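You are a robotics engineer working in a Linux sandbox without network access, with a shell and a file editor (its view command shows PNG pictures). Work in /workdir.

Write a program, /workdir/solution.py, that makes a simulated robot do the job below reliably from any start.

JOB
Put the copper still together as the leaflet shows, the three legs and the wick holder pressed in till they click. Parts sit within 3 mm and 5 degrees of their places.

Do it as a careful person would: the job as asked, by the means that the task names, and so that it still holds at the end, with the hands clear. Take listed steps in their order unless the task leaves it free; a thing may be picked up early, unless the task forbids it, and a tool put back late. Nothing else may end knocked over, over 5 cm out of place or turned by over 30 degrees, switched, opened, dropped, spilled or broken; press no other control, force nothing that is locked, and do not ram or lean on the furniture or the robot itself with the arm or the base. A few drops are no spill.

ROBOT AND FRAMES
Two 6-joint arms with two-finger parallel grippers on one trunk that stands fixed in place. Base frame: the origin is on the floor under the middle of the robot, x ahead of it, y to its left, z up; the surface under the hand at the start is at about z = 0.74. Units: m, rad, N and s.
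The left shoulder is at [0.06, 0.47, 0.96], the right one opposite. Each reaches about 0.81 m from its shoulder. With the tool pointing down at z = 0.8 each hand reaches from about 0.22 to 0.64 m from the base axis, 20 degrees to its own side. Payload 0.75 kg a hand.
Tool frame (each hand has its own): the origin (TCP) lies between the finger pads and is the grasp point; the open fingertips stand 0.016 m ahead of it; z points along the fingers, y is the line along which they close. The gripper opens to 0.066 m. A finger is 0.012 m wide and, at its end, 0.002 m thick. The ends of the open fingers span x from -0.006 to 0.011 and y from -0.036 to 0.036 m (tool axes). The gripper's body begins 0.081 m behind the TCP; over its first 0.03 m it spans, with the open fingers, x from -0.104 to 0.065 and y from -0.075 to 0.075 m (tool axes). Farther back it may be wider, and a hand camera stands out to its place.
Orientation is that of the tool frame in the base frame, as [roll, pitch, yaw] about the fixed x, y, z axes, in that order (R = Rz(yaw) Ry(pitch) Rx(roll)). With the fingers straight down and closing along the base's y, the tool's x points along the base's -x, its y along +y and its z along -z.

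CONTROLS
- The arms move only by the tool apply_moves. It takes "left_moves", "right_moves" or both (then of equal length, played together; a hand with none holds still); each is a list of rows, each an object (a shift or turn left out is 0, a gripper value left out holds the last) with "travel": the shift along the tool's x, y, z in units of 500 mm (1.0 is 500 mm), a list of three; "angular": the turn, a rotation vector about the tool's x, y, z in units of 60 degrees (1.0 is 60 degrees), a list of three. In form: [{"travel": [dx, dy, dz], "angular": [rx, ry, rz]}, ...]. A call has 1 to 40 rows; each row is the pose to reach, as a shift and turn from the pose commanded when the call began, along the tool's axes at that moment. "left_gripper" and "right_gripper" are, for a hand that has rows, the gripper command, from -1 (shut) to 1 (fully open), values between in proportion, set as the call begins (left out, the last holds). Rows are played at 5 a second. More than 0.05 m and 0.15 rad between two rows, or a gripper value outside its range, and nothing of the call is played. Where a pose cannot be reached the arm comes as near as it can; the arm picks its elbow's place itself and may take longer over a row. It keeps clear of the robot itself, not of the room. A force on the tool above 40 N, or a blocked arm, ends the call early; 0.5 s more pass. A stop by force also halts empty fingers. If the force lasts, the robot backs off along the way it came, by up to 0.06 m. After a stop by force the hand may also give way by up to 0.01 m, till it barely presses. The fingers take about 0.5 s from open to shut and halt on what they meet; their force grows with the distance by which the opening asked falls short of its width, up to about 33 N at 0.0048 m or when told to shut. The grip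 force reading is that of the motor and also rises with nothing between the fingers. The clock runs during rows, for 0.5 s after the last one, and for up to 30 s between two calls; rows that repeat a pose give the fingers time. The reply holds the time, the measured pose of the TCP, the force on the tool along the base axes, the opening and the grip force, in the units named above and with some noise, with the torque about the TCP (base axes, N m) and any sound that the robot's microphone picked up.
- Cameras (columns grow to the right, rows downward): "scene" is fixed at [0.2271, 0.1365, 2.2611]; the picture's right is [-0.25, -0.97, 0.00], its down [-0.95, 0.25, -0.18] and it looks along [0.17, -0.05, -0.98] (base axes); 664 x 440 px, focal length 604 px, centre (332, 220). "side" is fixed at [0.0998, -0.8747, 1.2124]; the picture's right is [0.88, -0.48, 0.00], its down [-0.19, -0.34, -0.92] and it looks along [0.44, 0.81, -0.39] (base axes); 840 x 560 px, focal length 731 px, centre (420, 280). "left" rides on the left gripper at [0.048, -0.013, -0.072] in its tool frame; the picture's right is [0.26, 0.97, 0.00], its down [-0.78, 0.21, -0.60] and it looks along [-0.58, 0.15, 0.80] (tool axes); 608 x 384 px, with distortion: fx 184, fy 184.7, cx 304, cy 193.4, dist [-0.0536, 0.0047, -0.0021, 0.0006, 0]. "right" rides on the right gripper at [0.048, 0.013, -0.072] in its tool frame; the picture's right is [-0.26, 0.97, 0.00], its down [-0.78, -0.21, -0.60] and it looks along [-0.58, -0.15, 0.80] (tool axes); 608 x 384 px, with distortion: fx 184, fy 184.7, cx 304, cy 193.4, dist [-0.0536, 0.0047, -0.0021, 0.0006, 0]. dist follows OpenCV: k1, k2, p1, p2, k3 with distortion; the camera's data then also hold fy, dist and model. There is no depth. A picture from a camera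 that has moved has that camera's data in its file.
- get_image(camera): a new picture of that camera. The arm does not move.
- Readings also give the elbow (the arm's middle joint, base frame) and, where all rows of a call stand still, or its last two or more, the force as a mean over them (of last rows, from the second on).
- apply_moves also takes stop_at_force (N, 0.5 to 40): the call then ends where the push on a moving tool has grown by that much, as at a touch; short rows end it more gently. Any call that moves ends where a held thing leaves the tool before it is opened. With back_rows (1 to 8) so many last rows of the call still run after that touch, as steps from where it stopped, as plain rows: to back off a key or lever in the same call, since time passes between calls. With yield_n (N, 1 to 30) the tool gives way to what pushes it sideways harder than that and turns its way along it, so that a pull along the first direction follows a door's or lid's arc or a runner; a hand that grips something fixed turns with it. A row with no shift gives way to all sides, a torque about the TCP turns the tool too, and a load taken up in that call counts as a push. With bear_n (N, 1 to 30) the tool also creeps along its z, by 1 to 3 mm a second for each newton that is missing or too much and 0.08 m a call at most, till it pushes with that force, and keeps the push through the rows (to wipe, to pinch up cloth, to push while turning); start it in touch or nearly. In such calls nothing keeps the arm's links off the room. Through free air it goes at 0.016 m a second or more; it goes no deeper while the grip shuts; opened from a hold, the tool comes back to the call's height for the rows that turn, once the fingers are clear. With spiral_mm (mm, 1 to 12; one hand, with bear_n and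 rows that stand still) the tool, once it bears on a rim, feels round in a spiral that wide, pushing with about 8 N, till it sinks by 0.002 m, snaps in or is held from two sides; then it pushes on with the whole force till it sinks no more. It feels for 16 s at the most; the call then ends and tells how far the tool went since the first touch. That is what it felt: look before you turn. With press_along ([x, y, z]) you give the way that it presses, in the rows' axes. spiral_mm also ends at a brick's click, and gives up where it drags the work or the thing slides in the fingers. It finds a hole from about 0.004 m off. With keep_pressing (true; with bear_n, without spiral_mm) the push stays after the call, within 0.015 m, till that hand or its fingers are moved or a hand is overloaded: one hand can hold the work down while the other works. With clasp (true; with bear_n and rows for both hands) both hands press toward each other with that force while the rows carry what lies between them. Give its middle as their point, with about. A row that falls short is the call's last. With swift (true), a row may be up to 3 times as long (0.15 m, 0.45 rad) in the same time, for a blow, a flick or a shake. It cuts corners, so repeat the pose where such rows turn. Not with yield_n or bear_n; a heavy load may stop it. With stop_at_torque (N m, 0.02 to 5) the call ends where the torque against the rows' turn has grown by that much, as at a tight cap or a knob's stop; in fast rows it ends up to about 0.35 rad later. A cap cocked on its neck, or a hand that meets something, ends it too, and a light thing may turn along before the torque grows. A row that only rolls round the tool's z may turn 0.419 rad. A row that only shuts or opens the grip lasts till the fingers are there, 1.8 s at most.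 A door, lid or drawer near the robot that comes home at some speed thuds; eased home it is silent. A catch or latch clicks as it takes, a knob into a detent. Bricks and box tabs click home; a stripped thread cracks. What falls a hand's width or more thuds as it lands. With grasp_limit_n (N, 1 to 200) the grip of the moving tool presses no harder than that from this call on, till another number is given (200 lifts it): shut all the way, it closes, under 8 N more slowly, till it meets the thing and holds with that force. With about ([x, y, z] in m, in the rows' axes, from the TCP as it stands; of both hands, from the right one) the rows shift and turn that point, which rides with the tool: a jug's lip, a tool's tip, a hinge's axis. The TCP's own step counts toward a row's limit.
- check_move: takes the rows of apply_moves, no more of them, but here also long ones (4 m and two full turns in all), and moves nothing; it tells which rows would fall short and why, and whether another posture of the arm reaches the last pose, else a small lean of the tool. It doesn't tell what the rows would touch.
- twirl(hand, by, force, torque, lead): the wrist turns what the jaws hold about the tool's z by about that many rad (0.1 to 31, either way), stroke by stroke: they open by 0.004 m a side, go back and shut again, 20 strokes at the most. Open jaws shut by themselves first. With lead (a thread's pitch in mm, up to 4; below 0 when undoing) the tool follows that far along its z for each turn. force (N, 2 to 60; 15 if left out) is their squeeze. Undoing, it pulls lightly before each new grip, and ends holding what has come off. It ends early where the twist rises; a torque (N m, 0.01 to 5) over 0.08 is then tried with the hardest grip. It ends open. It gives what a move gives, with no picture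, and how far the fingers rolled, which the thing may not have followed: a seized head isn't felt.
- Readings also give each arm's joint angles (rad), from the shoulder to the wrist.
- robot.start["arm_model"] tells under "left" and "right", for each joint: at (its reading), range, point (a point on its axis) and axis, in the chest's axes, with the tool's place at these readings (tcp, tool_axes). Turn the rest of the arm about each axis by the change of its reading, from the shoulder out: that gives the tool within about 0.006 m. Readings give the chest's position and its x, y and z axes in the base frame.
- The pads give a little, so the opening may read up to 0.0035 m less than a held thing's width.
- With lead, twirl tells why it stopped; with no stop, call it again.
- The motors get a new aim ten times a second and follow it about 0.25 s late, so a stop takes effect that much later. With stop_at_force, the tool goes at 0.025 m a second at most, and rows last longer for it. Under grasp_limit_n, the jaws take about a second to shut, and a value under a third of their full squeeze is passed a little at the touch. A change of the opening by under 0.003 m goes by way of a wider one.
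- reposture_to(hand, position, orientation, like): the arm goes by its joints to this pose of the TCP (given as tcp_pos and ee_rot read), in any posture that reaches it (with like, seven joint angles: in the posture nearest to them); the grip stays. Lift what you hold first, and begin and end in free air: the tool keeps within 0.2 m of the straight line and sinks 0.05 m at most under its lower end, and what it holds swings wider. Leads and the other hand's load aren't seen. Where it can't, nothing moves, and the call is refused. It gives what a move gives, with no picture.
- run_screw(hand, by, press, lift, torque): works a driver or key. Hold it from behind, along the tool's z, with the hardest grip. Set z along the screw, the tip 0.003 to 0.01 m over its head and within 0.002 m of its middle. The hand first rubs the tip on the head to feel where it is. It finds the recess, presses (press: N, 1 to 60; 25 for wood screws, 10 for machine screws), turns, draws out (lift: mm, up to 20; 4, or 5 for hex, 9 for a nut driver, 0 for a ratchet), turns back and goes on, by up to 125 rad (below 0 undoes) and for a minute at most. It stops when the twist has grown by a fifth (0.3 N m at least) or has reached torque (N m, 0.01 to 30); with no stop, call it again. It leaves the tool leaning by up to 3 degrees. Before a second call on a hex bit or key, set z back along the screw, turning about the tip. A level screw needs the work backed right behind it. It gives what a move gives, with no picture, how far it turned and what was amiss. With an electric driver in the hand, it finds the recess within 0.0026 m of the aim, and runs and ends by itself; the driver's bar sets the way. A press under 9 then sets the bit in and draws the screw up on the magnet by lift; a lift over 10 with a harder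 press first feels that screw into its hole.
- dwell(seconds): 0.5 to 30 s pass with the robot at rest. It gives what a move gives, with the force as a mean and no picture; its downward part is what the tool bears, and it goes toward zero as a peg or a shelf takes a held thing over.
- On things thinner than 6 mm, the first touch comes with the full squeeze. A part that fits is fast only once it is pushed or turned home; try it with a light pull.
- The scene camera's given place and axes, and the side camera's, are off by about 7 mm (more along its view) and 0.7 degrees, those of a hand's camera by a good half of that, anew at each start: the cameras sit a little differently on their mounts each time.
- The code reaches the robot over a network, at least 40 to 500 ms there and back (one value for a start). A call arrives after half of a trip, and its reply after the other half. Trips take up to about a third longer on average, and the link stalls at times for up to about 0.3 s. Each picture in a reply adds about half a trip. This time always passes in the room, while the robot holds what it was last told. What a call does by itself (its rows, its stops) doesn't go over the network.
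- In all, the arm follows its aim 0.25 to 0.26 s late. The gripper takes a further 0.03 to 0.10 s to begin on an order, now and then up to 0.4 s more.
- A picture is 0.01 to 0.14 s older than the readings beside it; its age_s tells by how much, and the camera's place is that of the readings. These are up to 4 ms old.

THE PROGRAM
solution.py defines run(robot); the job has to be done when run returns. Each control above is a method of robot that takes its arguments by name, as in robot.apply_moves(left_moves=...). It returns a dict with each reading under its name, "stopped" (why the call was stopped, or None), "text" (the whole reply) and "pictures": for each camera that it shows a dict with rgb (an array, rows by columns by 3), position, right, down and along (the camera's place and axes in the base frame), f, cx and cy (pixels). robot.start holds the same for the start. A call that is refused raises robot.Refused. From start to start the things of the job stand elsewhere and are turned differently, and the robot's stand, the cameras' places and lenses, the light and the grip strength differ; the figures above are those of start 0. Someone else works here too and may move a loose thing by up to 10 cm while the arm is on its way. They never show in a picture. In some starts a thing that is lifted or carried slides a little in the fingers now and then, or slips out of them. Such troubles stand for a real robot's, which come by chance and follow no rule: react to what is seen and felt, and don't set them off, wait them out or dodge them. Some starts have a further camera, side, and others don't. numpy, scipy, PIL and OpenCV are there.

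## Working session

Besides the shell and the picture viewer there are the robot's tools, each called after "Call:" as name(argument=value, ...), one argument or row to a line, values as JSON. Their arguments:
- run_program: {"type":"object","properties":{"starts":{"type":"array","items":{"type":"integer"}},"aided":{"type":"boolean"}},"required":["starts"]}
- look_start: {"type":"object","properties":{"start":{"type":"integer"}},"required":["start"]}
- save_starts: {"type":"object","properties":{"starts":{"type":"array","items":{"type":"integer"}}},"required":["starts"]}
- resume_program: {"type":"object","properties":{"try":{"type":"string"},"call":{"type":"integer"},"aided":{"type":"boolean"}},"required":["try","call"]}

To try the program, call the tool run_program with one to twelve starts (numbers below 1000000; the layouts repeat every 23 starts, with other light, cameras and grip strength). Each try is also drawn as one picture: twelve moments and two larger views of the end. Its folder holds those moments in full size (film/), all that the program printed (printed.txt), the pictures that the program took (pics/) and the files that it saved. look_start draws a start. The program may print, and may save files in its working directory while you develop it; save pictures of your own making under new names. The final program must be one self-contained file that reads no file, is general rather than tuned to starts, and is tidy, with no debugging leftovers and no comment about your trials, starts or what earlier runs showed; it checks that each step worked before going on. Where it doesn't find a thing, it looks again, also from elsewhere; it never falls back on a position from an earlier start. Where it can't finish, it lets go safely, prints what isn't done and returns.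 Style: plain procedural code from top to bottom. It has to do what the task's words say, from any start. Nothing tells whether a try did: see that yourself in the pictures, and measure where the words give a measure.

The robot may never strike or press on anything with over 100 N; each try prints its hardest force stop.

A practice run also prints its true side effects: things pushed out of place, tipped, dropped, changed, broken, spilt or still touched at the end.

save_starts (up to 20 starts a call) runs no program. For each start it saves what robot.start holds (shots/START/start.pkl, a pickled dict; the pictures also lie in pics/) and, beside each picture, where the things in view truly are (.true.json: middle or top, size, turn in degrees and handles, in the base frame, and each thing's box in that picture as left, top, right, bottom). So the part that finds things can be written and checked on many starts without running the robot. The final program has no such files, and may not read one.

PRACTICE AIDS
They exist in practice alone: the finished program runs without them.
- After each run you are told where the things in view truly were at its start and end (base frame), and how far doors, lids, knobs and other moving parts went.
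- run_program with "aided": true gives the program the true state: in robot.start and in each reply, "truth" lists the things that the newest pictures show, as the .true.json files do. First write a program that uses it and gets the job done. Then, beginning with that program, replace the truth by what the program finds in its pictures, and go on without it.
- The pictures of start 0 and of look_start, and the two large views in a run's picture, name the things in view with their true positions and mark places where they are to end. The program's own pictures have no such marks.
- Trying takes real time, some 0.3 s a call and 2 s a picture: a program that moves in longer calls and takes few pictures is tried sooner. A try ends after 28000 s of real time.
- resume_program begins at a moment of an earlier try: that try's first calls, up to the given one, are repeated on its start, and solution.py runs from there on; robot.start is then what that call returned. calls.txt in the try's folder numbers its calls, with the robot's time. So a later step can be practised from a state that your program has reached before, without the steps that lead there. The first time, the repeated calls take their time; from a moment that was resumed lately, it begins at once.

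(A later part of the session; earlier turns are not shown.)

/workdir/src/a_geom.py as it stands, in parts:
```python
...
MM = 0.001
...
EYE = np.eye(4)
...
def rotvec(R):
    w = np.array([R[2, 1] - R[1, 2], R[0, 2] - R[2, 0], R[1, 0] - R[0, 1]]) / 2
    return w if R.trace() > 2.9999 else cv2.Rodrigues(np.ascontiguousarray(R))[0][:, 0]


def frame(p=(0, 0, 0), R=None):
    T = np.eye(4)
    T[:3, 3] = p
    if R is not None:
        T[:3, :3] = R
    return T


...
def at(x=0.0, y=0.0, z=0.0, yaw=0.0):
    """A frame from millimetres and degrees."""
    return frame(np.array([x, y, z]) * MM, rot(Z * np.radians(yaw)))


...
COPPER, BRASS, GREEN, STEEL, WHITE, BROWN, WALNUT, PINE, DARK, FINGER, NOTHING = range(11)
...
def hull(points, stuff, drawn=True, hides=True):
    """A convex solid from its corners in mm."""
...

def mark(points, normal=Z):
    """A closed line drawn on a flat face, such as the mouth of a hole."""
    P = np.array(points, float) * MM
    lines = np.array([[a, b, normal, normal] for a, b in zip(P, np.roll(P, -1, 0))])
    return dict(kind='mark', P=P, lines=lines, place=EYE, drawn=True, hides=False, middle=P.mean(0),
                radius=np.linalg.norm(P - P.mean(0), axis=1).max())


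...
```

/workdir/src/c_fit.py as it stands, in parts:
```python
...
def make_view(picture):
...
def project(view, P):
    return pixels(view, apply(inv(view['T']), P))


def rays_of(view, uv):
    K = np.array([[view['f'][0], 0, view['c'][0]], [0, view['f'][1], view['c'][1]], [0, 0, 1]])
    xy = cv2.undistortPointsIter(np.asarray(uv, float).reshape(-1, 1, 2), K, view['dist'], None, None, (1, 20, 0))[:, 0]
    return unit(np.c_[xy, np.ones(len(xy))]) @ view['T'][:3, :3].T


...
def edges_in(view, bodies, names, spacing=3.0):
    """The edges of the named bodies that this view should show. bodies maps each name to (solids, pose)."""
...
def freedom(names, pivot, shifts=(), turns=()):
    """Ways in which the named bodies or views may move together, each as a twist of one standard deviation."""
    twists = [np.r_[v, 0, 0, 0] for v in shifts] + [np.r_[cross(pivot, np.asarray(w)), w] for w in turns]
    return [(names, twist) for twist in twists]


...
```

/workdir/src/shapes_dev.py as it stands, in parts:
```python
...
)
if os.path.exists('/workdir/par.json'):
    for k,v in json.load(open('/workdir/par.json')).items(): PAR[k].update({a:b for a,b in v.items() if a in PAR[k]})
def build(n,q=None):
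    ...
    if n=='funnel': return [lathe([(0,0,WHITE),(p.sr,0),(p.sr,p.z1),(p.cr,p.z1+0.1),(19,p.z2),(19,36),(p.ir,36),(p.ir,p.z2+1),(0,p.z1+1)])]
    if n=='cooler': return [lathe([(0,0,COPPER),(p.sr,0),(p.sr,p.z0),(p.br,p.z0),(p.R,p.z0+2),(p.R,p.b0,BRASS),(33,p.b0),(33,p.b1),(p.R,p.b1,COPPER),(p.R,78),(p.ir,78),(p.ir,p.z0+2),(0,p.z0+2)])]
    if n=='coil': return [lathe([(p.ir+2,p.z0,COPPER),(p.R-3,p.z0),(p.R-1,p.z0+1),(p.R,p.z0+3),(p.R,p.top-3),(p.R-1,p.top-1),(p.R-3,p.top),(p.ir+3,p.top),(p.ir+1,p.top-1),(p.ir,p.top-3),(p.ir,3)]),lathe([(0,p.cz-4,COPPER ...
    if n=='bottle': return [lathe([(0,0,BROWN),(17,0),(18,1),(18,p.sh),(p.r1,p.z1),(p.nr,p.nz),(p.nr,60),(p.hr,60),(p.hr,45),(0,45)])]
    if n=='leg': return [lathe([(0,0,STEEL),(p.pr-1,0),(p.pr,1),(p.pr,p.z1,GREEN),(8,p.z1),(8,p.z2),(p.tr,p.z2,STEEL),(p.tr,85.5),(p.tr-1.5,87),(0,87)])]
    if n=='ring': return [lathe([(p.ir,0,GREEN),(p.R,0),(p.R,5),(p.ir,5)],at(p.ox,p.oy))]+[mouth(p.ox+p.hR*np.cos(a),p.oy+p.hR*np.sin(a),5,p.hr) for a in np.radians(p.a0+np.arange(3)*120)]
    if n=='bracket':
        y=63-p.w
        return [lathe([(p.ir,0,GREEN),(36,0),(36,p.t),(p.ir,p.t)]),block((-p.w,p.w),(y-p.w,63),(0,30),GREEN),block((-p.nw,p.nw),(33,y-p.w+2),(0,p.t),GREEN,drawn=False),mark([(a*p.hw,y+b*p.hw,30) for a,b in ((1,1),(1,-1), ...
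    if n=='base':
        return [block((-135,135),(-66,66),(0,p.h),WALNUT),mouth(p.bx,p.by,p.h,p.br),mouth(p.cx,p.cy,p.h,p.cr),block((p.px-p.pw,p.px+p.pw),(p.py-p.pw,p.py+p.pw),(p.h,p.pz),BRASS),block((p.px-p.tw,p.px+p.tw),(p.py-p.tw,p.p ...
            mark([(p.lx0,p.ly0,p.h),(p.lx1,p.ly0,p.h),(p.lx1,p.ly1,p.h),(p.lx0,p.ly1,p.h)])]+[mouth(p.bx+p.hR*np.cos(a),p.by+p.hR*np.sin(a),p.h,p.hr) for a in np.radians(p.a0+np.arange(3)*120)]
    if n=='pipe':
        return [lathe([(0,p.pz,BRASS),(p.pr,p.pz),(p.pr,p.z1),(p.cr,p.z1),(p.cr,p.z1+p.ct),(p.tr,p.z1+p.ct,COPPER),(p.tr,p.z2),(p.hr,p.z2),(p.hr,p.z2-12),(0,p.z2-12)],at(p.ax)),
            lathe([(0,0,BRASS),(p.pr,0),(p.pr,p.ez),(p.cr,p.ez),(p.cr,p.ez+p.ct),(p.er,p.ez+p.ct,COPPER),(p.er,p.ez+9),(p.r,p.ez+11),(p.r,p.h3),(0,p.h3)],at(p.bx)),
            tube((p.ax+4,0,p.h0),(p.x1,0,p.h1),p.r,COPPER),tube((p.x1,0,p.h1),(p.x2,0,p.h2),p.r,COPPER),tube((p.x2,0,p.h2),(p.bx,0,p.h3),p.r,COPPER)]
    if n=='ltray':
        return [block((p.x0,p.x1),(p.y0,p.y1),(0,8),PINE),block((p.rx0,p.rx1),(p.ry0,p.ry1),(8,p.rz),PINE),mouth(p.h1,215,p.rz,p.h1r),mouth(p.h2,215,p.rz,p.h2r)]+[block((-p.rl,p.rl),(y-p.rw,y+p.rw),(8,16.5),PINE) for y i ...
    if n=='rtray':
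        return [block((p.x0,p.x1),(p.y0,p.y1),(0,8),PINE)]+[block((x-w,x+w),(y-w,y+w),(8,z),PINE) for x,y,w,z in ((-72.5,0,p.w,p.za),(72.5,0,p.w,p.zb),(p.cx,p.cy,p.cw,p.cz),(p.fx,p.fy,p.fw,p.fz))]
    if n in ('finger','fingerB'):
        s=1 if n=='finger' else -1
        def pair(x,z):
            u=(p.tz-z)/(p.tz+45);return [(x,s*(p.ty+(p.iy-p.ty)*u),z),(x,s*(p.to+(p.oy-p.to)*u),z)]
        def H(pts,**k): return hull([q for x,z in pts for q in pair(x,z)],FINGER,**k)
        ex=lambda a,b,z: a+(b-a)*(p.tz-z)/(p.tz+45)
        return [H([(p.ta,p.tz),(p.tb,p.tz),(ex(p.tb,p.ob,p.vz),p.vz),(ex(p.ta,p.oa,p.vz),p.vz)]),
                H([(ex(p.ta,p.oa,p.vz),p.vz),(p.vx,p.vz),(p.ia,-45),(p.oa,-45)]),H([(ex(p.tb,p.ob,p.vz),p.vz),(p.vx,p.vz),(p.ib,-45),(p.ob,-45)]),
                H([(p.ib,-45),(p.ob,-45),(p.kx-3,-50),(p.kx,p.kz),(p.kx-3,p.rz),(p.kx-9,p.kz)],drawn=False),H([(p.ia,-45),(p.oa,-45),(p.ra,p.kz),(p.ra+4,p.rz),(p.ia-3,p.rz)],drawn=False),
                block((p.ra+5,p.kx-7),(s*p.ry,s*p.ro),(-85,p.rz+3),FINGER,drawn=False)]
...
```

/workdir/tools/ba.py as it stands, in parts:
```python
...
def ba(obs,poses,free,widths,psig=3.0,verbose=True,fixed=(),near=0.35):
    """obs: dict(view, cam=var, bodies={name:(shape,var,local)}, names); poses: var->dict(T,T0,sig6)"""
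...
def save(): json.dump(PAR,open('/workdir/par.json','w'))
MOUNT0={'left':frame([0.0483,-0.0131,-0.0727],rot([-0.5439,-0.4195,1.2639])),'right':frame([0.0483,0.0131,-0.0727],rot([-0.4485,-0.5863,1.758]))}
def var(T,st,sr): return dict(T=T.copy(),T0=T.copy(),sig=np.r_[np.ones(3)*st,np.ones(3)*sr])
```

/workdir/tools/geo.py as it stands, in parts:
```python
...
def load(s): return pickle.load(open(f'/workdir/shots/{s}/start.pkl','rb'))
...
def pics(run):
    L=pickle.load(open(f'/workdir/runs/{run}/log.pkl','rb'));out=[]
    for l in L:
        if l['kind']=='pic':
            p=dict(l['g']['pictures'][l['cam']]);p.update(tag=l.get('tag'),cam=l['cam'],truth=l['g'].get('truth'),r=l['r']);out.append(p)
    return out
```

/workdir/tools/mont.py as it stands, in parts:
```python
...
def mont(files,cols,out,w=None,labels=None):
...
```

View /workdir/start0/pics/000_side.png

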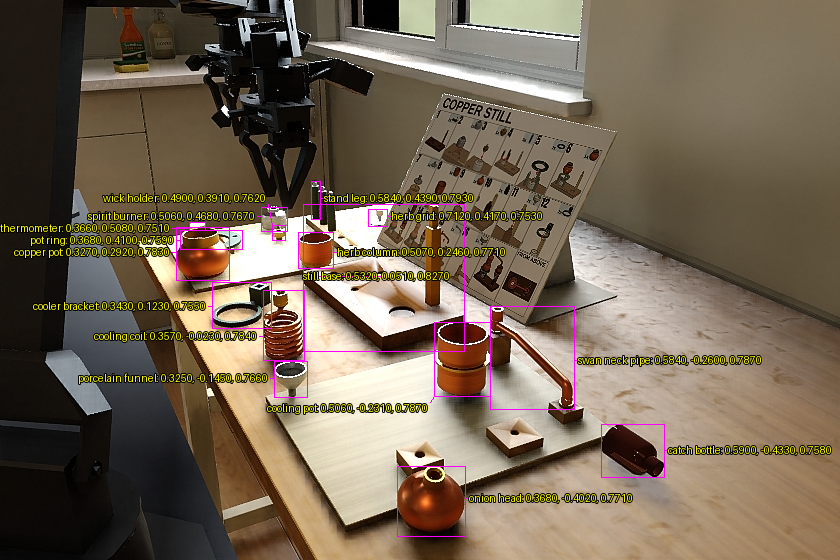

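```bash
cd /workdir; cat tools/m1.py tools/m2.py tools/m3.py src/kin0.py src/exphead.py src/exp2.py src/exp4.py; cat tools/mont.py; ls v | head -80
```

```text
from dev import *
# fit each visible upright part separately in each close-up (camera free), keep as start for shape measuring
out=[]
for run in ('006_start24','006_start2'):
  for k,p in enumerate(pics(run)[2:]):
    v=make_view(p);B={FULL[t['name']]:(build(FULL[t['name']]),true_pose(t)) for t in p['truth'] if t['tilt']==0}
    if 'leg' in B:
        for i in (1,2): B[f'leg{i}']=(B['leg'][0],B['leg'][1]@at(45*i))
    o=v['T'][:3,3];best=None;rng=np.random.default_rng(0);t0=time.time()
    fr=freedom(['c'],o,np.eye(3)*0.006,np.eye(3)*0.04)
    for i in range(8):
        w=rng.normal(size=3)*0.035*(i>0)
        r=fit({'c':dict(v,T=turn_about(o,w)@v['T'])},B,list(B),fr,(16,10,5,3))
        if best is None or r['score']>best['score']: best=r
    v2=best['views']['c'];D=inv(v['T'])@v2['T']
    out.append(dict(run=run,k=k,T=v2['T'],score=best['score'],match=best['match']))
    if k%8==0: print(run,k,p['tag'],round(best['score']),D[:3,3]*1e3,np.degrees(rotvec(D[:3,:3])),round(time.time()-t0,1),flush=True)
pickle.dump(out,open('cams.pkl','wb'))
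from dev import *
C=pickle.load(open('cams.pkl','rb'));P={r:pics(r)[2:] for r in ('006_start24','006_start2')}
ims=[];lab=[];N=int(sys.argv[2]);S=int(sys.argv[3])
for n in sys.argv[1].split(','):
    c=[]
    for a in C:
        p=P[a['run']][a['k']]
        if FULL[p['tag']]!=n: continue
        v=dict(make_view(p),T=a['T']);B=a.get('B') or {FULL[t['name']]:true_pose(t) for t in p['truth'] if t['tilt']==0}
        if n not in B: continue
        B={k:(build(k.rstrip('12')),T) for k,T in B.items()}
        t=[t for t in p['truth'] if t['name']==p['tag']][0];size=max(t['size'])*1.2+0.008;ce=np.array(t['centre'])
        if n=='base': ce=ce-[0,0,0.04];size=0.24
        c.append((v,B,ce,size,a))
    for i in np.unique(np.linspace(0,len(c)-1,N).round().astype(int)):
        v,B,ce,size,a=c[i];ims.append(overlay(v,B,[n],ce,size,S));lab.append(f"{a['run'][9:]}/{a['k']} {n}")
mont(ims,N if len(sys.argv)<5 else int(sys.argv[4]),'v/a.png',S,lab)
from ba import *
obs=[];poses={'tool':var(EYE,1e-6,1e-6)}
def add(p,h,key,w):
    poses.setdefault(key,var(MOUNT0[h],0.0025,0.005))
    obs.append(dict(view=make_view(p),cam=key,bodies={'a':('finger','tool',at(0,w*500)),'b':('fingerB','tool',at(0,-w*500))},names=['a','b']))
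for run in ('009_start6','009_start8','009_start34'):
    for p in pics(run):
        if p['tag'].startswith('fingers'): add(p,p['cam'],(run,p['cam']),p['r'][p['cam']+'_opening'])
for s in range(int(sys.argv[1])):
    d=load(s)
    for h in ('left','right'): add(d['pictures'][h],h,(s,h),0.066)
ba(obs,poses,['finger'],eval(sys.argv[2]),fixed=[('finger',k) for k in ('kx','kz','ky','ki','ra','rz','ry','ro')]);save()
D=np.array([np.r_[(v['T']-v['T0'])[:3,3]*1e3*[1,1 if k[1]=='left' else -1,1],np.degrees(rotvec(v['T'][:3,:3]@v['T0'][:3,:3].T))] for k,v in poses.items() if k!='tool'])
print(D[:6],D.mean(0),D.std(0),np.array([o['hit'] for o in obs]))
ims=[]
for o in [obs[i] for i in (0,2,15,16,27,28)]:
    v=dict(o['view'],T=poses[o['cam']]['T']);B={k:([dict(s,drawn=True) for s in build(n)],L) for k,(n,_,L) in o['bodies'].items()}
    im=(255*(v['rgb'][...,::-1]/255)**0.55).astype(np.uint8)
    for u in edges_in(v,B,['a','b'],4)['uv']: cv2.circle(im,(int(u[0]*16),int(u[1]*16)),14,(0,0,255),-1,cv2.LINE_AA,4)
    ims.append(im[100:])
mont(ims,3,'v/a.png',608)
import numpy as np, pickle, time, os
from scipy.spatial.transform import Rotation as Rot
J6=[0,1,3,4,5,6]
ARM={}
def rot(w): return Rot.from_rotvec(w).as_matrix()
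def rlog(R): return Rot.from_matrix(R).as_rotvec()
def tf(R,p):
    T=np.eye(4);T[:3,:3]=R;T[:3,3]=p;return T
def init_arms(start):
    for h in ('left','right'):
        m=start['arm_model'][h]; c=np.array([0,0,0.96])
        ax=np.array(m['axis'])[J6]; ax/=np.linalg.norm(ax,axis=1)[:,None]
        ARM[h]=dict(at=np.array(m['at'])[J6],rng=np.array(m['range'])[J6],pt=np.array(m['point'])[J6]+c,ax=ax,
            T=tf(Rot.from_matrix(np.array(m['tool_axes']).T).as_matrix(),np.array(m['tcp'])+c))
def fk(h,q,jac=False):
    A=ARM[h];T=np.eye(4);ax=[];pt=[]
    for j in range(6):
        ax.append(T[:3,:3]@A['ax'][j]);pt.append(T[:3,:3]@A['pt'][j]+T[:3,3])
        R=rot(A['ax'][j]*(q[j]-A['at'][j]));T=T@tf(R,A['pt'][j]-R@A['pt'][j])
    T=T@A['T']
    if not jac: return T
    ax=np.array(ax);pt=np.array(pt)
    return T,np.vstack([np.cross(ax,T[:3,3]-pt).T,ax.T]),pt
def ik(h,T,q,n=60):
    q=np.array(q,float)
    for i in range(n):
        F,J,_=fk(h,q,True);e=np.r_[T[:3,3]-F[:3,3],rlog(T[:3,:3]@F[:3,:3].T)]
        if np.abs(e).max()<1e-6:break
        d=np.linalg.solve(J.T@J+1e-5*np.eye(6),J.T@e);q+=d*min(1,0.3/np.abs(d).max())
        q=np.clip(q,ARM[h]['rng'][:,0],ARM[h]['rng'][:,1]);q[2]=max(q[2],0.2)
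    return q,np.abs(e).max()
def pose(r,h): return tf(Rot.from_euler('xyz',r[h+'_ee_rot']).as_matrix(),r[h+'_tcp_pos'])
def joints(r,h): return np.array(r[h+'_joint angles'])[J6]
def orient(h,p,tilt,dyaw=0,roll=0):
    s=np.array([0.06,0.47 if h=='left' else -0.47]);az=np.arctan2(p[1]-s[1],p[0]-s[0])+np.radians(dyaw)
    return tf(rot([0,0,az])@rot([0,-np.radians(tilt),0])@np.diag([-1.,1,-1])@rot([0,0,np.radians(roll)]),p)
LOG=[];CMD={};S={}
def play(robot,h,Ts,tag='',**kw):
    I=np.linalg.inv(CMD[h]);rows=[]
    for T in Ts:
        D=I@T;rows.append(dict(travel=list(D[:3,3]/0.5),angular=list(rlog(D[:3,:3])/np.radians(60))))
    r=robot.apply_moves(**{h+'_moves':rows},**kw);CMD[h]=Ts[-1];S['r']=r
    LOG.append(dict(kind='move',h=h,cmd=Ts[-1],r=r,tag=tag))
    if r['stopped']:print('STOP',r['stopped'])
    return r
def line(T0,T):
    d=T[:3,3]-T0[:3,3];w=rlog(T[:3,:3]@T0[:3,:3].T)
    n=int(max(1,np.ceil(np.linalg.norm(d)/0.04),np.ceil(np.linalg.norm(w)/0.13)))
    return [tf(rot(w*k/n)@T0[:3,:3],T0[:3,3]+d*k/n) for k in range(1,n+1)]
def go(robot,h,T,tag='',**kw): return play(robot,h,line(CMD[h],T)+[T],tag,**kw)
def snap(robot,c,tag=''):
    g=robot.get_image(camera=c);LOG.append(dict(kind='pic',cam=c,g=g,r=S['r'],tag=tag))
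def run(robot):
    try: main(robot)
    finally: pickle.dump(LOG,open('log.pkl','wb'))
LOG=[];CMD={};S={}
def go(robot,h,T,**kw):
    T0=CMD[h];D=np.linalg.inv(T0)@T;d=D[:3,3];w=rlog(D[:3,:3])
    n=int(max(1,np.ceil(np.linalg.norm(d)/0.04),np.ceil(np.linalg.norm(w)/0.13)))
    rows=[dict(travel=list(d*k/n/0.5),angular=list(w*k/n/np.radians(60))) for k in list(range(1,n+1))+[n,n]]
    r=robot.apply_moves(**{h+'_moves':rows},**kw);CMD[h]=T
    S['r']=r
    LOG.append(dict(kind='move',h=h,cmd=T,r=r))
    if r['stopped']:print('STOP',r['stopped'])
    return r
def snap(robot,c,tag=''):
    g=robot.get_image(camera=c);LOG.append(dict(kind='pic',cam=c,g=g,r=S['r'],tag=tag))
def hand_points():
    P=[]
    for z in np.linspace(0.016,-0.081,8):
        w=0.036+(0.016-z)*0.4
        P+=[[x,y,z] for x in (-0.01,0.012) for y in (-w,w,-0.033,0.033)]
    P+=[[x,y,z] for x in np.linspace(-0.104,0.065,10) for y in np.linspace(-0.075,0.075,9) for z in (-0.081,-0.11)]
    return np.array(P)
HP=hand_points()
def clear(T,things):
    P=HP@T[:3,:3].T+T[:3,3];c=P[:,2].min()-0.75
    c=min(c,np.where(np.abs(P[:,1]-0.1)<0.3,np.maximum((0.69+0.44*(P[:,2]-0.745)-P[:,0])*0.9,P[:,2]-1.01),1).min())
    for x,y,r,top in things:
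        c=min(c,np.maximum(np.hypot(P[:,0]-x,P[:,1]-y)-r,P[:,2]-top).min())
    return c
def run(robot):
    r=robot.start;init_arms(r);S['r']=r
    for h in ('left','right'): CMD[h]=tf(np.diag([-1.,1,-1]),r[h+'_tcp_pos'])
    go(robot,'left',orient('left',[0.2,0.65,1.1],0));go(robot,'right',orient('right',[0.2,-0.65,1.1],0))
    snap(robot,'scene');snap(robot,'side')
    tr={t['name']:t for t in LOG[-1]['g']['truth']+LOG[-2]['g']['truth']}
    things=[];views=[]
    for n,t in tr.items():
        c=np.array(t['centre']);a=np.radians(t['yaw']);R=rot([0,0,a])
        if n=='still base':
            things.append((*(c+R@[0.08,0.048,0])[:2],0.02,0.914))
            for u in (-0.09,0,0.09): things.append((*(c+R@[u,0,0])[:2],0.08,0.765))
            views+=[(n,c+R@[-0.07,0,-0.063],0.765),(n,c+R@[0.08,0,-0.063],0.765),(n,c+R@[0.08,0.048,0.07],0.914)]
        elif n=='swan neck pipe':
            for u in (-0.07,0,0.07):
                things.append((*(c+R@[u,0,0])[:2],0.035,0.822));views.append((n,c+R@[u,0,0],0.82))
        elif n=='stand leg':
            for u in (0,0.045,0.09): things.append((*(c+R@[u,0,0])[:2],0.01,0.837))
            views+=[(n,c+R@[0.045,0,0],0.837),(n,c+R@[0.16,0,-0.03],0.77)]
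        else:
            things.append((*c[:2],max(t['size'][:2])/2+(0.01 if t['tilt'] else 0),t['foot_top_z'][1]));views.append((n,c,t['foot_top_z'][1]))
    rng=np.random.default_rng(0)
    for h in ('left','right'):
        q=ARM[h]['at']
        for n,c,top in views:
            if (c[1]>0.04)!=(h=='left'): continue
            for elev in (15,45,80):
                best=None
                for k in range(400):
                    T=orient(h,c,rng.uniform(-10,45),rng.uniform(-50,50))
                    e=np.radians(elev+rng.uniform(-5,15));az=np.arctan2(-T[1,0],-T[0,0])+rng.uniform(-0.3,0.3);d=rng.uniform(0.06,0.2)
                    cam=c+d*np.array([-np.cos(az)*np.cos(e),-np.sin(az)*np.cos(e),np.sin(e)])
                    T[:3,3]=cam-T[:3,:3]@[0.048,0.013*(-1 if h=='left' else 1),-0.072]
                    v=T[:3,:3].T@(c-cam);ang=np.degrees(np.arctan2(v[0],v[2]))
                    if not -32<ang<-8 or (best and best[0]<d+abs(np.degrees(e)-elev)*0.002): continue
                    if clear(T,things)<0.02: continue
                    if ik(h,T,q,30)[1]>1e-4: continue
                    best=(d+abs(np.degrees(e)-elev)*0.002,T)
                if best is None: continue
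                T=best[1];U=T.copy();U[2,3]=max(T[2,3],0.93);V=CMD[h].copy();V[2,3]=max(V[2,3],0.93)
                for W in (V,U):
                    if ik(h,W,q,30)[1]<1e-4: go(robot,h,W)
                go(robot,h,T);snap(robot,h,n)
        V=CMD[h].copy();V[2,3]=max(V[2,3],0.95);V[0,3]-=0.03;go(robot,h,V)
        go(robot,h,orient(h,[0.2,0.65 if h=='left' else -0.65,1.1],0))
    pickle.dump(LOG,open('log.pkl','wb'))
def grip(robot,h,w): play(robot,h,[CMD[h]]*4,'grip',**{h+'_gripper':w})
def main(robot):
    r=robot.start;init_arms(r);S['r']=r
    for h in ('left','right'): CMD[h]=pose(r,h)
    go(robot,'right',orient('right',[0.2,-0.65,1.1],0));go(robot,'left',orient('left',[0.2,0.65,1.1],0))
    snap(robot,'scene');snap(robot,'side')
    for h,s in (('left',1),('right',-1)):
        go(robot,h,orient(h,[0.42,0.4*s,0.95],0))
        for w in (1,0.3,-0.4,-1,1): grip(robot,h,w);snap(robot,h,f'fingers{w}')
    go(robot,'right',orient('right',[0.35,-0.25,1.0],60,40))
    for k,(roll,w) in enumerate(((0,1),(90,1),(90,-1),(135,1),(-45,1),(-90,0))):
        T=tf(rot([0,0,np.radians(-roll)])@np.diag([-1.,1,-1]),[0.4,0.05,0.97]);go(robot,'left',T);grip(robot,'left',w)
        go(robot,'right',orient('right',[0.36,-0.06,1.03],70,10));snap(robot,'right','other')
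    grip(robot,'left',1)
    go(robot,'right',orient('right',[0.3,-0.4,1.05],0));go(robot,'right',orient('right',[0.2,-0.65,1.1],0))
    rng=np.random.default_rng(int(r['left_tcp_pos'][0]*1e4))
    for h,s in (('left',1),('right',-1)):
        go(robot,h,orient(h,[0.35,0.35*s,1.0],0));n=0
        while n<26:
            p=[rng.uniform(0.33,0.66),s*rng.uniform(-0.05,0.45),rng.uniform(0.89,1.06)]
            if abs(p[1])<0.25: p[2]=max(p[2],0.95)
            T=orient(h,p,rng.uniform(-10,40),rng.uniform(-40,40),rng.uniform(-40,40))
            if not all(ik(h,W,ARM[h]['at'],30)[1]<1e-4 and (abs(W[1,3])>0.25 or W[2,3]>0.95) for W in line(CMD[h],T)): continue
            go(robot,h,T,'tour');snap(robot,h,'tour');n+=1
        T=CMD[h].copy();T[2,3]=1.0;T[0,3]-=0.05;go(robot,h,T);go(robot,h,orient(h,[0.3,0.45*s,1.1],0));go(robot,h,orient(h,[0.2,0.65*s,1.1],0))
import sys,cv2,numpy as np
def mont(files,cols,out,w=None,labels=None):
    ims=[cv2.imread(f) if isinstance(f,str) else f for f in files]
    w=w or max(i.shape[1] for i in ims)
    ims=[cv2.resize(i,(w,int(i.shape[0]*w/i.shape[1])),interpolation=cv2.INTER_AREA if w<i.shape[1] else cv2.INTER_CUBIC) for i in ims]
    h=max(i.shape[0] for i in ims)
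    rows=(len(ims)+cols-1)//cols
    M=np.zeros((rows*h,cols*w,3),np.uint8)
    for k,i in enumerate(ims):
        l=labels[k] if labels else (files[k][-28:] if isinstance(files[k],str) else str(k))
        i=i.copy(); cv2.putText(i,str(l),(3,14),0,0.45,(0,0,0),3);cv2.putText(i,str(l),(3,14),0,0.45,(0,255,255),1)
        M[k//cols*h:k//cols*h+i.shape[0],k%cols*w:k%cols*w+w]=i
    cv2.imwrite(out,M)
if __name__=='__main__':
    mont(sys.argv[4:],int(sys.argv[2]),sys.argv[1],int(sys.argv[3]))
006_start2.png
006_start24.png
a.png
b.png
leaf0.png
leaf1.png
leaf10.png
leaf11.png
leaf2.png
leaf3.png
leaf4.png
leaf5.png
leaf6.png
leaf7.png
leaf8.png
leaf9.png
```

```bash
cd /workdir; export OPENBLAS_NUM_THREADS=1; cat > tools/t0.py <<'E'
from dev import *
P=pics('009_start8');F=[p for p in P if p['tag'].startswith('fingers')]
ims=[(255*(p['rgb'][...,::-1]/255)**0.55).astype(np.uint8) for p in (F[0],F[2])]
ims=[cv2.resize(i[130:384,120:490],None,fx=2.4,fy=2.4,interpolation=cv2.INTER_CUBIC) for i in ims]
O=[p for p in P if p['tag']=='other']
print(len(O))
ims+=[cv2.resize((255*(p['rgb'][...,::-1]/255)**0.55).astype(np.uint8)[0:254,120:490],None,fx=2.4,fy=2.4,interpolation=cv2.INTER_CUBIC) for p in (O[0],O[1])]
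mont(ims,2,'v/a.png',888)
E
cd tools && python3 t0.py; cd ..; ls -la v/a.png tools/v 2>&1
```

```text
6
ls: cannot access 'tools/v': No such file or directory
-rw-r--r-- 1 agent agent 1506144 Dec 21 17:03 v/a.png
```

```bash
cd /workdir; export OPENBLAS_NUM_THREADS=1; python3 tools/t0.py; ls -la v/a.png
```

```text
6
-rw-r--r-- 1 agent agent 2352341 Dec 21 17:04 v/a.png
```

View /workdir/v/a.png

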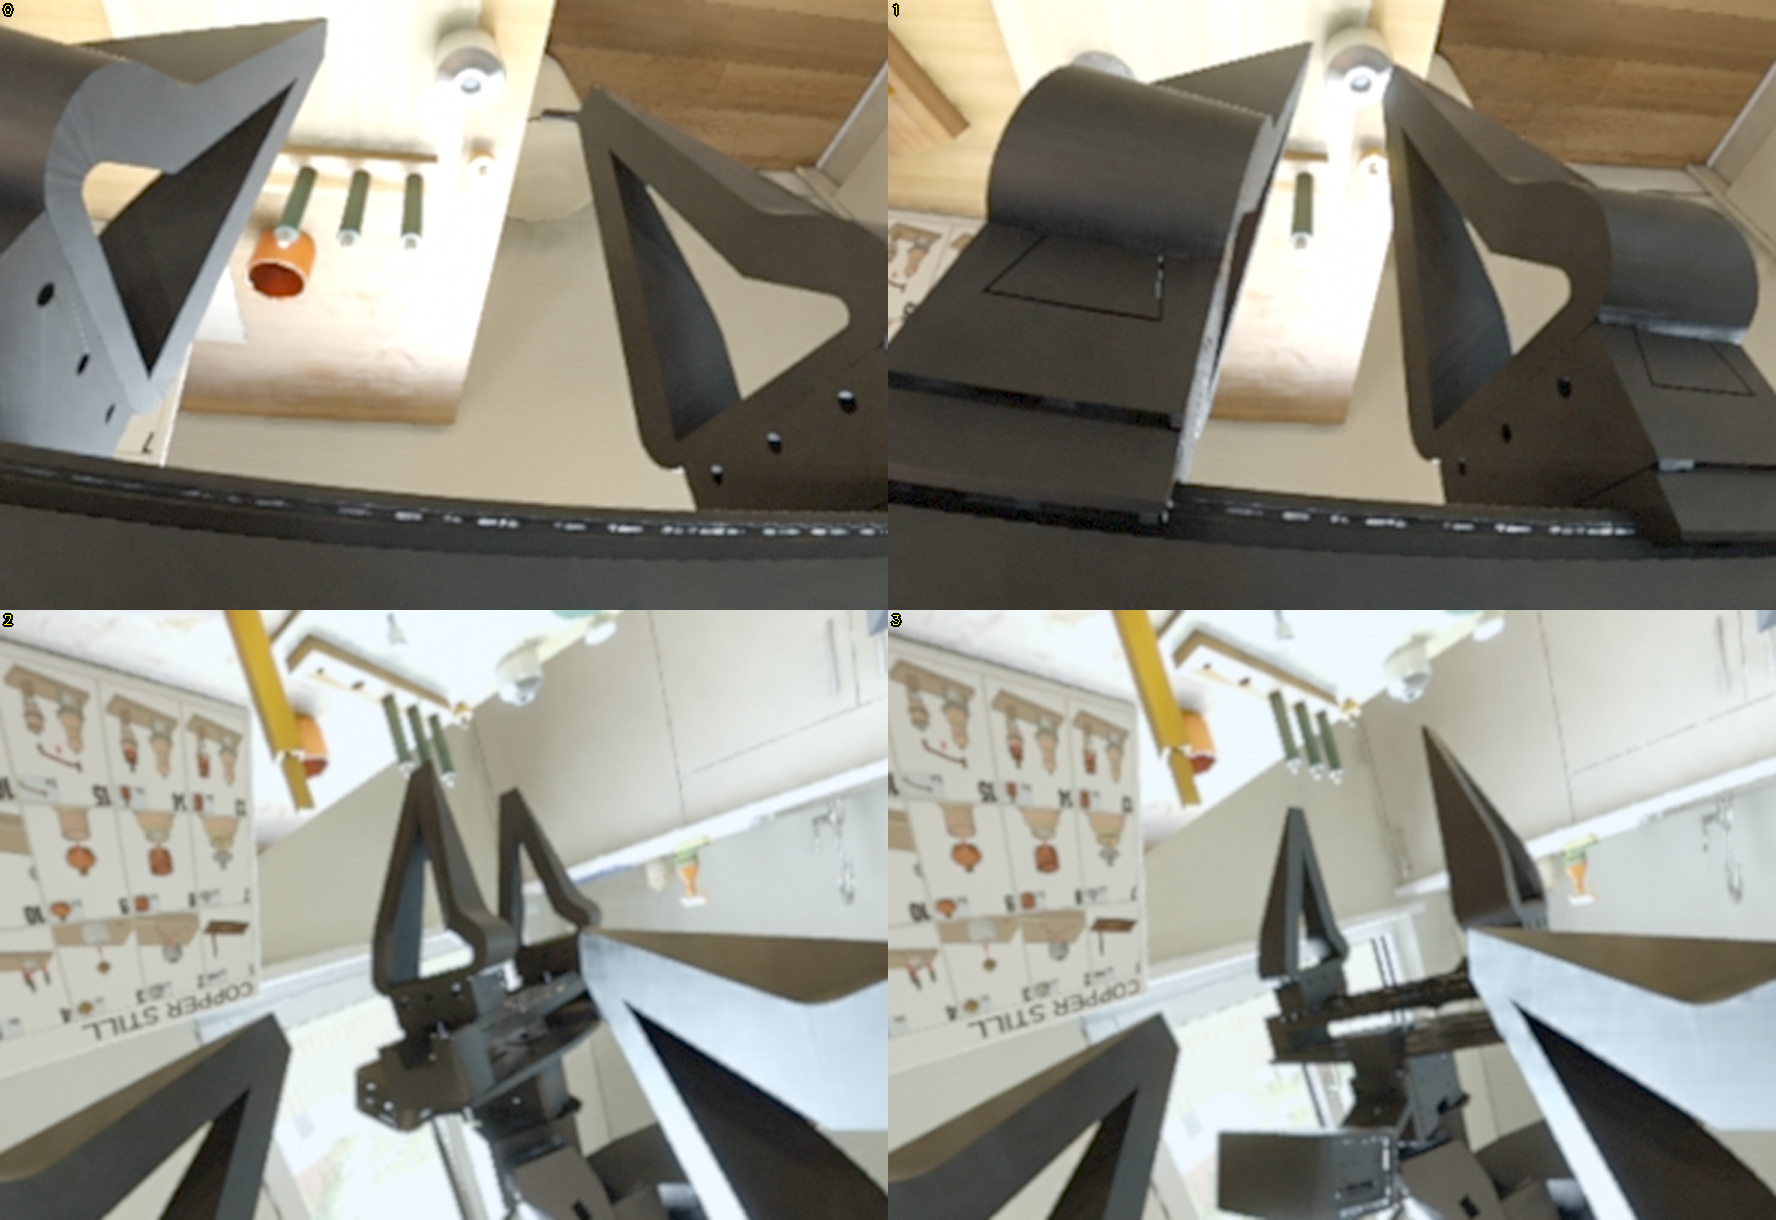

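```bash
cd /workdir; export OPENBLAS_NUM_THREADS=1; cat > tools/t0.py <<'E'
from ba import *
from scipy.optimize import least_squares
P=pics('009_start8');F=[p for p in P if p['tag'].startswith('fingers')]
v=dict(make_view(F[0]),T=MOUNT0['left']);w0=F[0]['r']['left_opening']/2;w2=F[2]['r']['left_opening']/2
px=lambda a,o=0:(np.array(a)-[o,0]+0.5)/2.4-0.5+[120,130]
pts={'tipb':((597,88),(326,20),(1392,68),(1311,43)),'tipa':((583,125),(322,62),(1383,100),None),'knee':((775,212),(195,85),(1508,182),None),'enda':((642,440),(165,385),(1412,432),None),'apex':((611,150),(296,78),(1403,125),None),'wknee':((743,275),(175,170),(1490,250),None),'wend':((676,438),(150,375),(1436,428),None),
 'wtop':((848,312),(83,185),(1570,285),None),'ktop':(None,(48,205),(1598,320),(1228,258)),'kfar':(None,None,(1750,338),(988,225)),'rootb':(None,None,(1660,465),(1180,415)),'rootfar':(None,None,None,None)}
names=[k for k in pts if sum(a is not None for a in pts[k])>1]
def res(x):
    vv=dict(v,T=frame(x[:3]*MM)@MOUNT0['left']);r=[x[:3]/3]
    for i,k in enumerate(names):
        p=x[3+3*i:6+3*i]*MM
        for a,s,w,o in zip(pts[k],(1,-1,1,-1),(w0,w0,w2,w2),(0,0,888,888)):
            if a: r.append(project(vv,np.array([p[0],s*(w+p[1]),p[2]]))-px(a,o))
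    return np.concatenate(r)
s=least_squares(res,np.r_[0,0,0,np.tile([0,0,-20.],len(names))]);print(s.x[:3],np.abs(s.fun).max(),np.std(s.fun))
for i,k in enumerate(names): print(k,s.x[3+3*i:6+3*i])
E
python3 tools/t0.py
```

```text
[-0.   -3.74  0.  ] 2.4396531536459065 0.756054380349141
tipb [ 7.64  0.17 23.39]
tipa [ 0.65 -1.26 17.36]
knee [ 20.43   3.48 -31.87]
enda [-26.55   7.33 -42.48]
apex [2.21 1.5  5.66]
wknee [  9.62   5.83 -33.49]
wend [-17.04   6.79 -45.45]
wtop [ 17.41   7.55 -44.89]
ktop [ 18.67   7.53 -49.2 ]
kfar [ 19.3   25.56 -50.22]
rootb [ 17.14   8.39 -60.98]
```

```bash
cd /workdir; export OPENBLAS_NUM_THREADS=1; python3 - <<'E'
import re,json
s=open('src/a_geom.py').read()
s=s.replace('''def mark(points, normal=Z):
    """A closed line drawn on a flat face, such as the mouth of a hole."""
    P = np.array(points, float) * MM
    lines = np.array([[a, b, normal, normal] for a, b in zip(P, np.roll(P, -1, 0))])''','''def mark(points, normal=Z):
    """A line drawn on a flat face, such as the mouth of a hole."""
    P = np.array(points, float) * MM
    lines = np.array([[a, b, normal, normal] for a, b in zip(P, P[1:])])''')
open('src/a_geom.py','w').write(s)
s=open('src/shapes_dev.py').read()
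s=s.replace("((1,1),(1,-1),(-1,-1),(-1,1))])]","((1,1),(1,-1),(-1,-1),(-1,1),(1,1))])]").replace("(p.lx0,p.ly1,p.h)])]","(p.lx0,p.ly1,p.h),(p.lx0,p.ly0,p.h)])]")
s=re.sub(r" finger=dict\(.*\n"," finger=dict(tz=17,ta=-3.5,tb=6.5,ty=0,to=1,sl=6,kx=19,ax=-25,vx=2,vz=3,wb=9,wa=-16,bx=19,by=17),\n",s)
a=s.index("    if n in ('finger','fingerB'):");b=s.index("FULL=")
s=s[:a]+'''    if n in ('finger','fingerB'):
        s=1 if n=='finger' else -1
        f=lambda x,z,d=0:(x,s*(p.ty+p.sl*(p.tz-z)/60+d),z)
        return [hull([f(p.ta,p.tz),f(p.tb,p.tz),f(p.ta,p.tz,p.to),f(p.tb,p.tz,p.to),f(p.kx,-28),f(p.ax,-40),(p.bx,s*p.by,-28),(p.ax,s*(p.by+5),-40),f(p.kx,-50),(p.bx,s*26,-50),f(p.ax,-50),(p.ax,s*26,-50)],FINGER,drawn=False),
                hull([(x,s*y,z) for x,z in ((19,-33),(24,-42),(25,-50),(22,-56),(19,-85),(-20,-85),(-26,-50)) for y in (6,28)],FINGER,drawn=False),
                mark([f(p.kx,-28),f(p.tb,p.tz),f(p.ta,p.tz),f(p.ax,-40)],-s*Y),mark([f(p.wb,-30),f(p.vx,p.vz),f(p.wa,-40)],-s*Y),mark([f(p.tb,p.tz,p.to),(p.bx,s*p.by,-28)],X)]
'''+s[b:]
open('src/shapes_dev.py','w').write(s)
d=json.load(open('par.json'));del d['finger'];json.dump(d,open('par.json','w'))
E
cat > tools/m3.py <<'E'
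from ba import *
obs=[];poses={'tool':var(EYE,1e-6,1e-6)}
def add(p,h,key,w):
    v=make_view(p);B={'a':(build('finger'),at(0,w*500)),'b':(build('fingerB'),at(0,-w*500))}
    if key not in poses:
        poses[key]=var(MOUNT0[h],0.0025,0.004);best=None
        for d in np.r_[np.zeros((1,3)),np.eye(3)*0.004,-np.eye(3)*0.004]:
            T=frame(d)@MOUNT0[h];r=fit({'c':dict(v,T=T)},B,['a','b'],freedom(['c'],T[:3,3],np.eye(3)*0.003,np.eye(3)*0.004),(14,8,5))
            if best is None or r['score']>best['score']: best=r
        poses[key]['T']=best['views']['c']['T']
    obs.append(dict(view=v,cam=key,bodies={'a':('finger','tool',at(0,w*500)),'b':('fingerB','tool',at(0,-w*500))},names=['a','b']))
for run in ('009_start6','009_start8','009_start34'):
    for p in pics(run):
        if p['tag'].startswith('fingers'): add(p,p['cam'],(run,p['cam']),p['r'][p['cam']+'_opening'])
for s in range(int(sys.argv[1])):
    d=load(s)
    for h in ('left','right'): add(d['pictures'][h],h,(s,h),0.066)
ba(obs,poses,['finger'],eval(sys.argv[2]));save()
D=np.array([np.r_[(v['T']-v['T0'])[:3,3]*1e3*[1,1 if k[1]=='left' else -1,1],np.degrees(rotvec(v['T'][:3,:3]@v['T0'][:3,:3].T))] for k,v in poses.items() if k!='tool'])
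print(D[:6],D[::2].mean(0),D[1::2].mean(0),D.std(0),np.array([o['hit'] for o in obs]),sep='\n')
ims=[]
for o in [obs[i] for i in (0,2,15,16,27,28)]:
    v=dict(o['view'],T=poses[o['cam']]['T']);B={k:([dict(s,drawn=True) for s in build(n)],L) for k,(n,_,L) in o['bodies'].items()}
    im=(255*(v['rgb'][...,::-1]/255)**0.55).astype(np.uint8)
    for u in edges_in(v,B,['a','b'],4)['uv']: cv2.circle(im,(int(u[0]*16),int(u[1]*16)),14,(0,0,255),-1,cv2.LINE_AA,4)
    ims.append(im[100:])
mont(ims,3,'v/a.png',608)
E
time python3 tools/m3.py 12 "(14,10,8,6,5,4,3,3,3,3)"
```

```text
14 {'finger': 0.58, 'fingerB': 0.6}
10 {'finger': 0.65, 'fingerB': 0.68}
8 {'finger': 0.65, 'fingerB': 0.69}
6 {'finger': 0.68, 'fingerB': 0.71}
5 {'finger': 0.68, 'fingerB': 0.71}
4 {'finger': 0.68, 'fingerB': 0.71}
3 {'finger': 0.68, 'fingerB': 0.71}
3 {'finger': 0.67, 'fingerB': 0.7}
3 {'finger': 0.67, 'fingerB': 0.7}
3 {'finger': 0.67, 'fingerB': 0.7}
finger tz=15.5 ta=-0.8 tb=9.4 ty=0.1 to=0.6 sl=5.6 kx=23.6 ax=-19.9 vx=-0.8 vz=15.0 wb=8.9 wa=-20.0 bx=18.3 by=19.2(0.2)
[[ -5.43   2.38   1.68  -0.13   0.02  -0.38]
 [  2.09  -1.63  -7.33  -0.15   0.46   0.49]
 [  2.04  -3.95 -10.     0.07  -0.15  -0.12]
 [ -4.96  -1.45   3.46  -0.22   0.37   0.57]
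 [ -0.92   1.15   3.29   0.07   0.17  -0.6 ]
 [  3.02  -1.01  -4.75  -0.36   0.04   0.63]]
[-0.12  0.35 -0.21 -0.02 -0.06 -0.16]
[ 0.23 -0.16 -1.   -0.14  0.06  0.28]
[2.94 2.13 4.52 0.18 0.19 0.35]
[0.7  0.72 0.62 0.51 0.71 0.77 0.71 0.76 0.68 0.74 0.72 0.7  0.69 0.64 0.73 0.64 0.72 0.65 0.61 0.65 0.67 0.63 0.68 0.47 0.69 0.7  0.71 0.7  0.53 0.69 0.68 0.64 0.7
 0.78 0.72 0.74 0.61 0.7  0.63 0.71 0.66 0.7  0.67 0.73 0.73 0.68 0.66 0.65 0.68 0.7  0.71 0.75 0.65 0.7 ]
real	0m34.531s
user	0m24.683s
sys	0m9.699s
```

View /workdir/v/a.png

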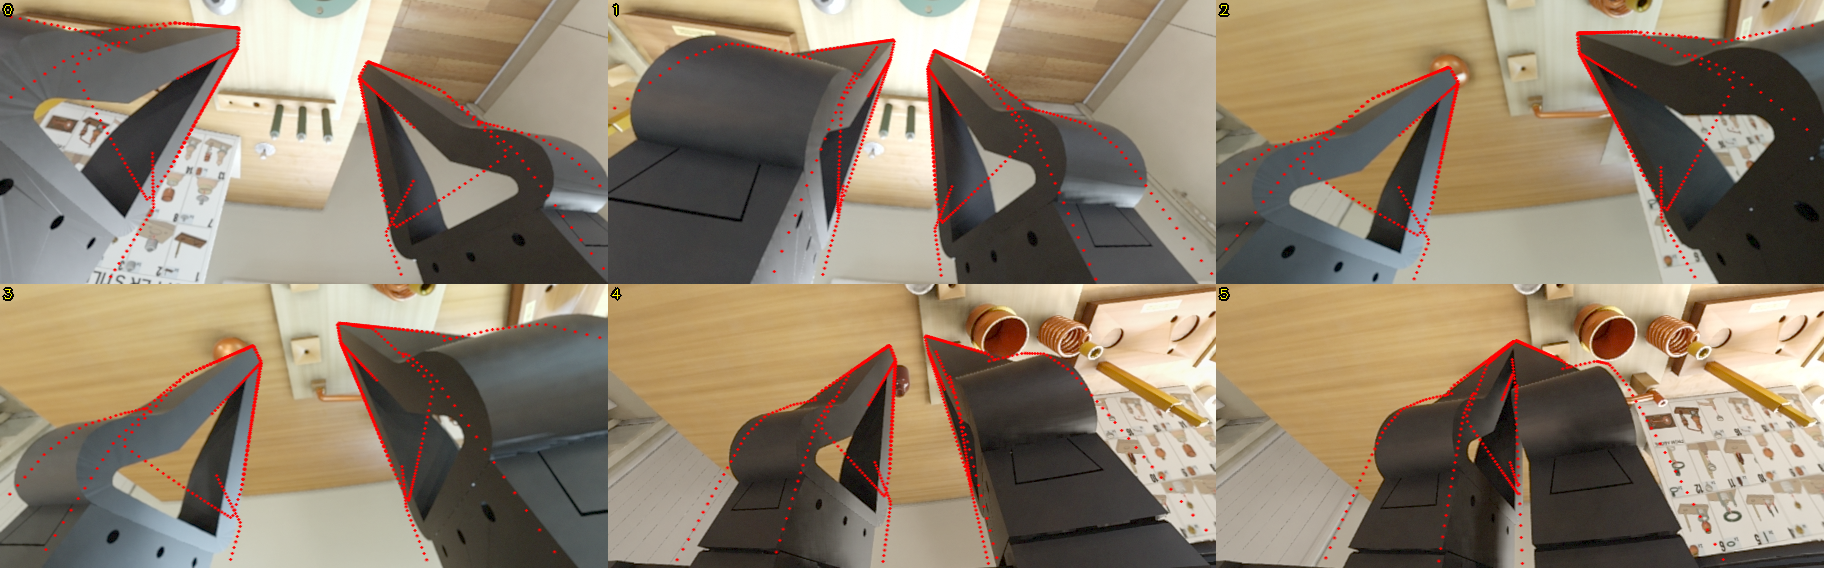

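```bash
cd /workdir; export OPENBLAS_NUM_THREADS=1; cat > tools/t0.py <<'E'
from ba import *
P=pics('009_start8');F=[p for p in P if p['tag'].startswith('fingers')]
v=dict(make_view(F[0]),T=frame([.00204,-.00395,-.010])@MOUNT0['left']);w0=F[0]['r']['left_opening']/2
px=lambda a,o=0:(np.array(a)-[o,0]+0.5)/2.4-0.5+[120,130]
pts={'tipb':((597,88),(326,20)),'tipa':((583,125),(322,62)),'knee':((775,212),(195,85)),'enda':((642,440),(165,385)),'apex':((611,150),(296,78)),'wknee':((743,275),(175,170)),'wend':((676,438),(150,375)),'wtop':((848,312),(83,185)),'k1':((850,230),(130,65)),'k2':((880,270),(60,120)),'k3':((886,330),(48,205))}
for k,ab in pts.items():
    o=[]
    for a,s in zip(ab,(1,-1)):
        d=rays_of(v,[px(a)])[0];e=v['T'][:3,3];n=np.array([0,s,5.6/60]);t=(w0+0.0001+5.6/60*0.0155-n@e)/(n@d);o.append((e+t*d)*1e3)
    print(k,*o)
E
python3 tools/t0.py
```

```text
tipb [ 9.97 33.18 13.03] [  9.67 -33.11  13.83]
tipa [ 0.35 33.39 10.81] [ -1.24 -33.03  14.6 ]
knee [ 21.57  38.16 -40.35] [ 20.69 -38.03 -38.92]
enda [-23.63  39.31 -52.67] [-21.48 -39.4  -53.65]
apex [ 3.55 34.73 -3.56] [  3.67 -34.74  -3.71]
wknee [ 11.75  38.46 -43.49] [ 12.29 -38.53 -44.28]
wend [-15.33  39.56 -55.34] [-14.47 -39.58 -55.54]
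wtop [ 20.09  39.53 -55.03] [ 20.42 -39.65 -56.32]
k1 [ 26.85  38.92 -48.5 ] [ 27.8  -38.93 -48.57]
k2 [ 26.03  39.41 -53.67] [ 27.14 -39.68 -56.63]
k3 [ 22.02  39.86 -58.52] [ 21.33 -39.97 -59.73]
```

```bash
cd /workdir; export OPENBLAS_NUM_THREADS=1; python3 - <<'E'
import re,json
s=open('src/shapes_dev.py').read()
s=re.sub(r" finger=dict\(.*\n"," finger=dict(tz=15,ta=-1,tb=9.5,ty=0.1,to=0.8,sl=5.6,kx=20.7,ax=-21.5,vx=3.6,vz=-3.6,wb=11.7,wa=-14.2,bx=19,by=17),\n",s)
a=s.index("        return [hull([f(p.ta,p.tz)");b=s.index("FULL=")
s=s[:a]+'''        return [hull([f(p.ta,p.tz),f(p.tb,p.tz),f(p.ta,p.tz,p.to),f(p.tb,p.tz,p.to),f(p.kx,-38),f(p.ax,-50),(p.bx,s*p.by,-30),(p.kx,s*(p.by+3),-38),(p.ax,s*(p.by+6),-50),f(-22,-60),f(21,-60)],FINGER,drawn=False),
                hull([(x,s*y,z) for x,z in ((21,-40),(26,-44),(28.5,-50),(27.5,-57),(21,-85),(-20,-85),(-22,-55)) for y in (6,26)],FINGER,drawn=False),
                mark([f(p.kx,-38),f(p.tb,p.tz),f(p.ta,p.tz),f(p.ax,-50)],-s*Y),mark([f(p.wb,-42),f(p.vx,p.vz),f(p.wa,-53)],-s*Y),mark([f(p.tb,p.tz,p.to),(p.bx,s*p.by,-30)],X)]
'''+s[b:]
open('src/shapes_dev.py','w').write(s)
d=json.load(open('par.json'));del d['finger'];json.dump(d,open('par.json','w'))
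E
time python3 tools/m3.py 40 "(10,8,6,5,4,3,3,3,3,3)" | cut -c1-200 | head -22
```

```text
10 {'finger': 0.53, 'fingerB': 0.73}
8 {'finger': 0.54, 'fingerB': 0.74}
6 {'finger': 0.58, 'fingerB': 0.78}
5 {'finger': 0.59, 'fingerB': 0.79}
4 {'finger': 0.6, 'fingerB': 0.79}
3 {'finger': 0.6, 'fingerB': 0.79}
3 {'finger': 0.6, 'fingerB': 0.79}
3 {'finger': 0.6, 'fingerB': 0.79}
3 {'finger': 0.6, 'fingerB': 0.79}
3 {'finger': 0.6, 'fingerB': 0.79}
finger tz=15.9(0.3) ta=-1.4(0.3) tb=8.8(0.3) ty=0.2 to=1.0 sl=5.6 kx=19.5(0.3) ax=-24.3(0.3) vx=2.6(0.3) vz=-2.1(0.3) wb=10.7(0.3) wa=-15.2(0.3) bx=18.5(0.3) by=20.1(0.2)
[[-5.81  2.37  1.72 -0.1  -0.   -0.41]
 [ 1.88 -1.28 -7.09 -0.24  0.41  0.26]
 [ 1.89 -3.47 -9.99  0.2  -0.2   0.16]
 [-5.4  -1.41  3.5  -0.23  0.43  0.49]
 [-1.11  1.63  3.46  0.22  0.14 -0.34]
 [ 2.87 -0.56 -4.44 -0.49 -0.01  0.37]]
[-0.11  0.4  -0.1   0.15 -0.02 -0.11]
[ 0.11  0.13  0.1  -0.2   0.06  0.21]
[2.85 2.44 4.11 0.28 0.19 0.32]
[0.71 0.71 0.72 0.3  0.73 0.74 0.72 0.74 0.35 0.71 0.74 0.71 0.64 0.38 0.74 0.64 0.71 0.63 0.4  0.67 0.66 0.63 0.6  0.22 0.66 0.7  0.69 0.65 0.31 0.69 0.72 0.69 0.78
 0.73 0.75 0.69 0.68 0.72 0.58 0.61 0.72 0.71 0.72 0.69 0.78 0.68 0.73 0.69 0.74 0.71 0.79 0.76 0.73 0.72 0.76 0.69 0.73 0.65 0.69 0.67 0.75 0.63 0.74 0.73 0.81 0.68
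real	1m14.908s
user	1m0.417s
sys	0m10.642s
```

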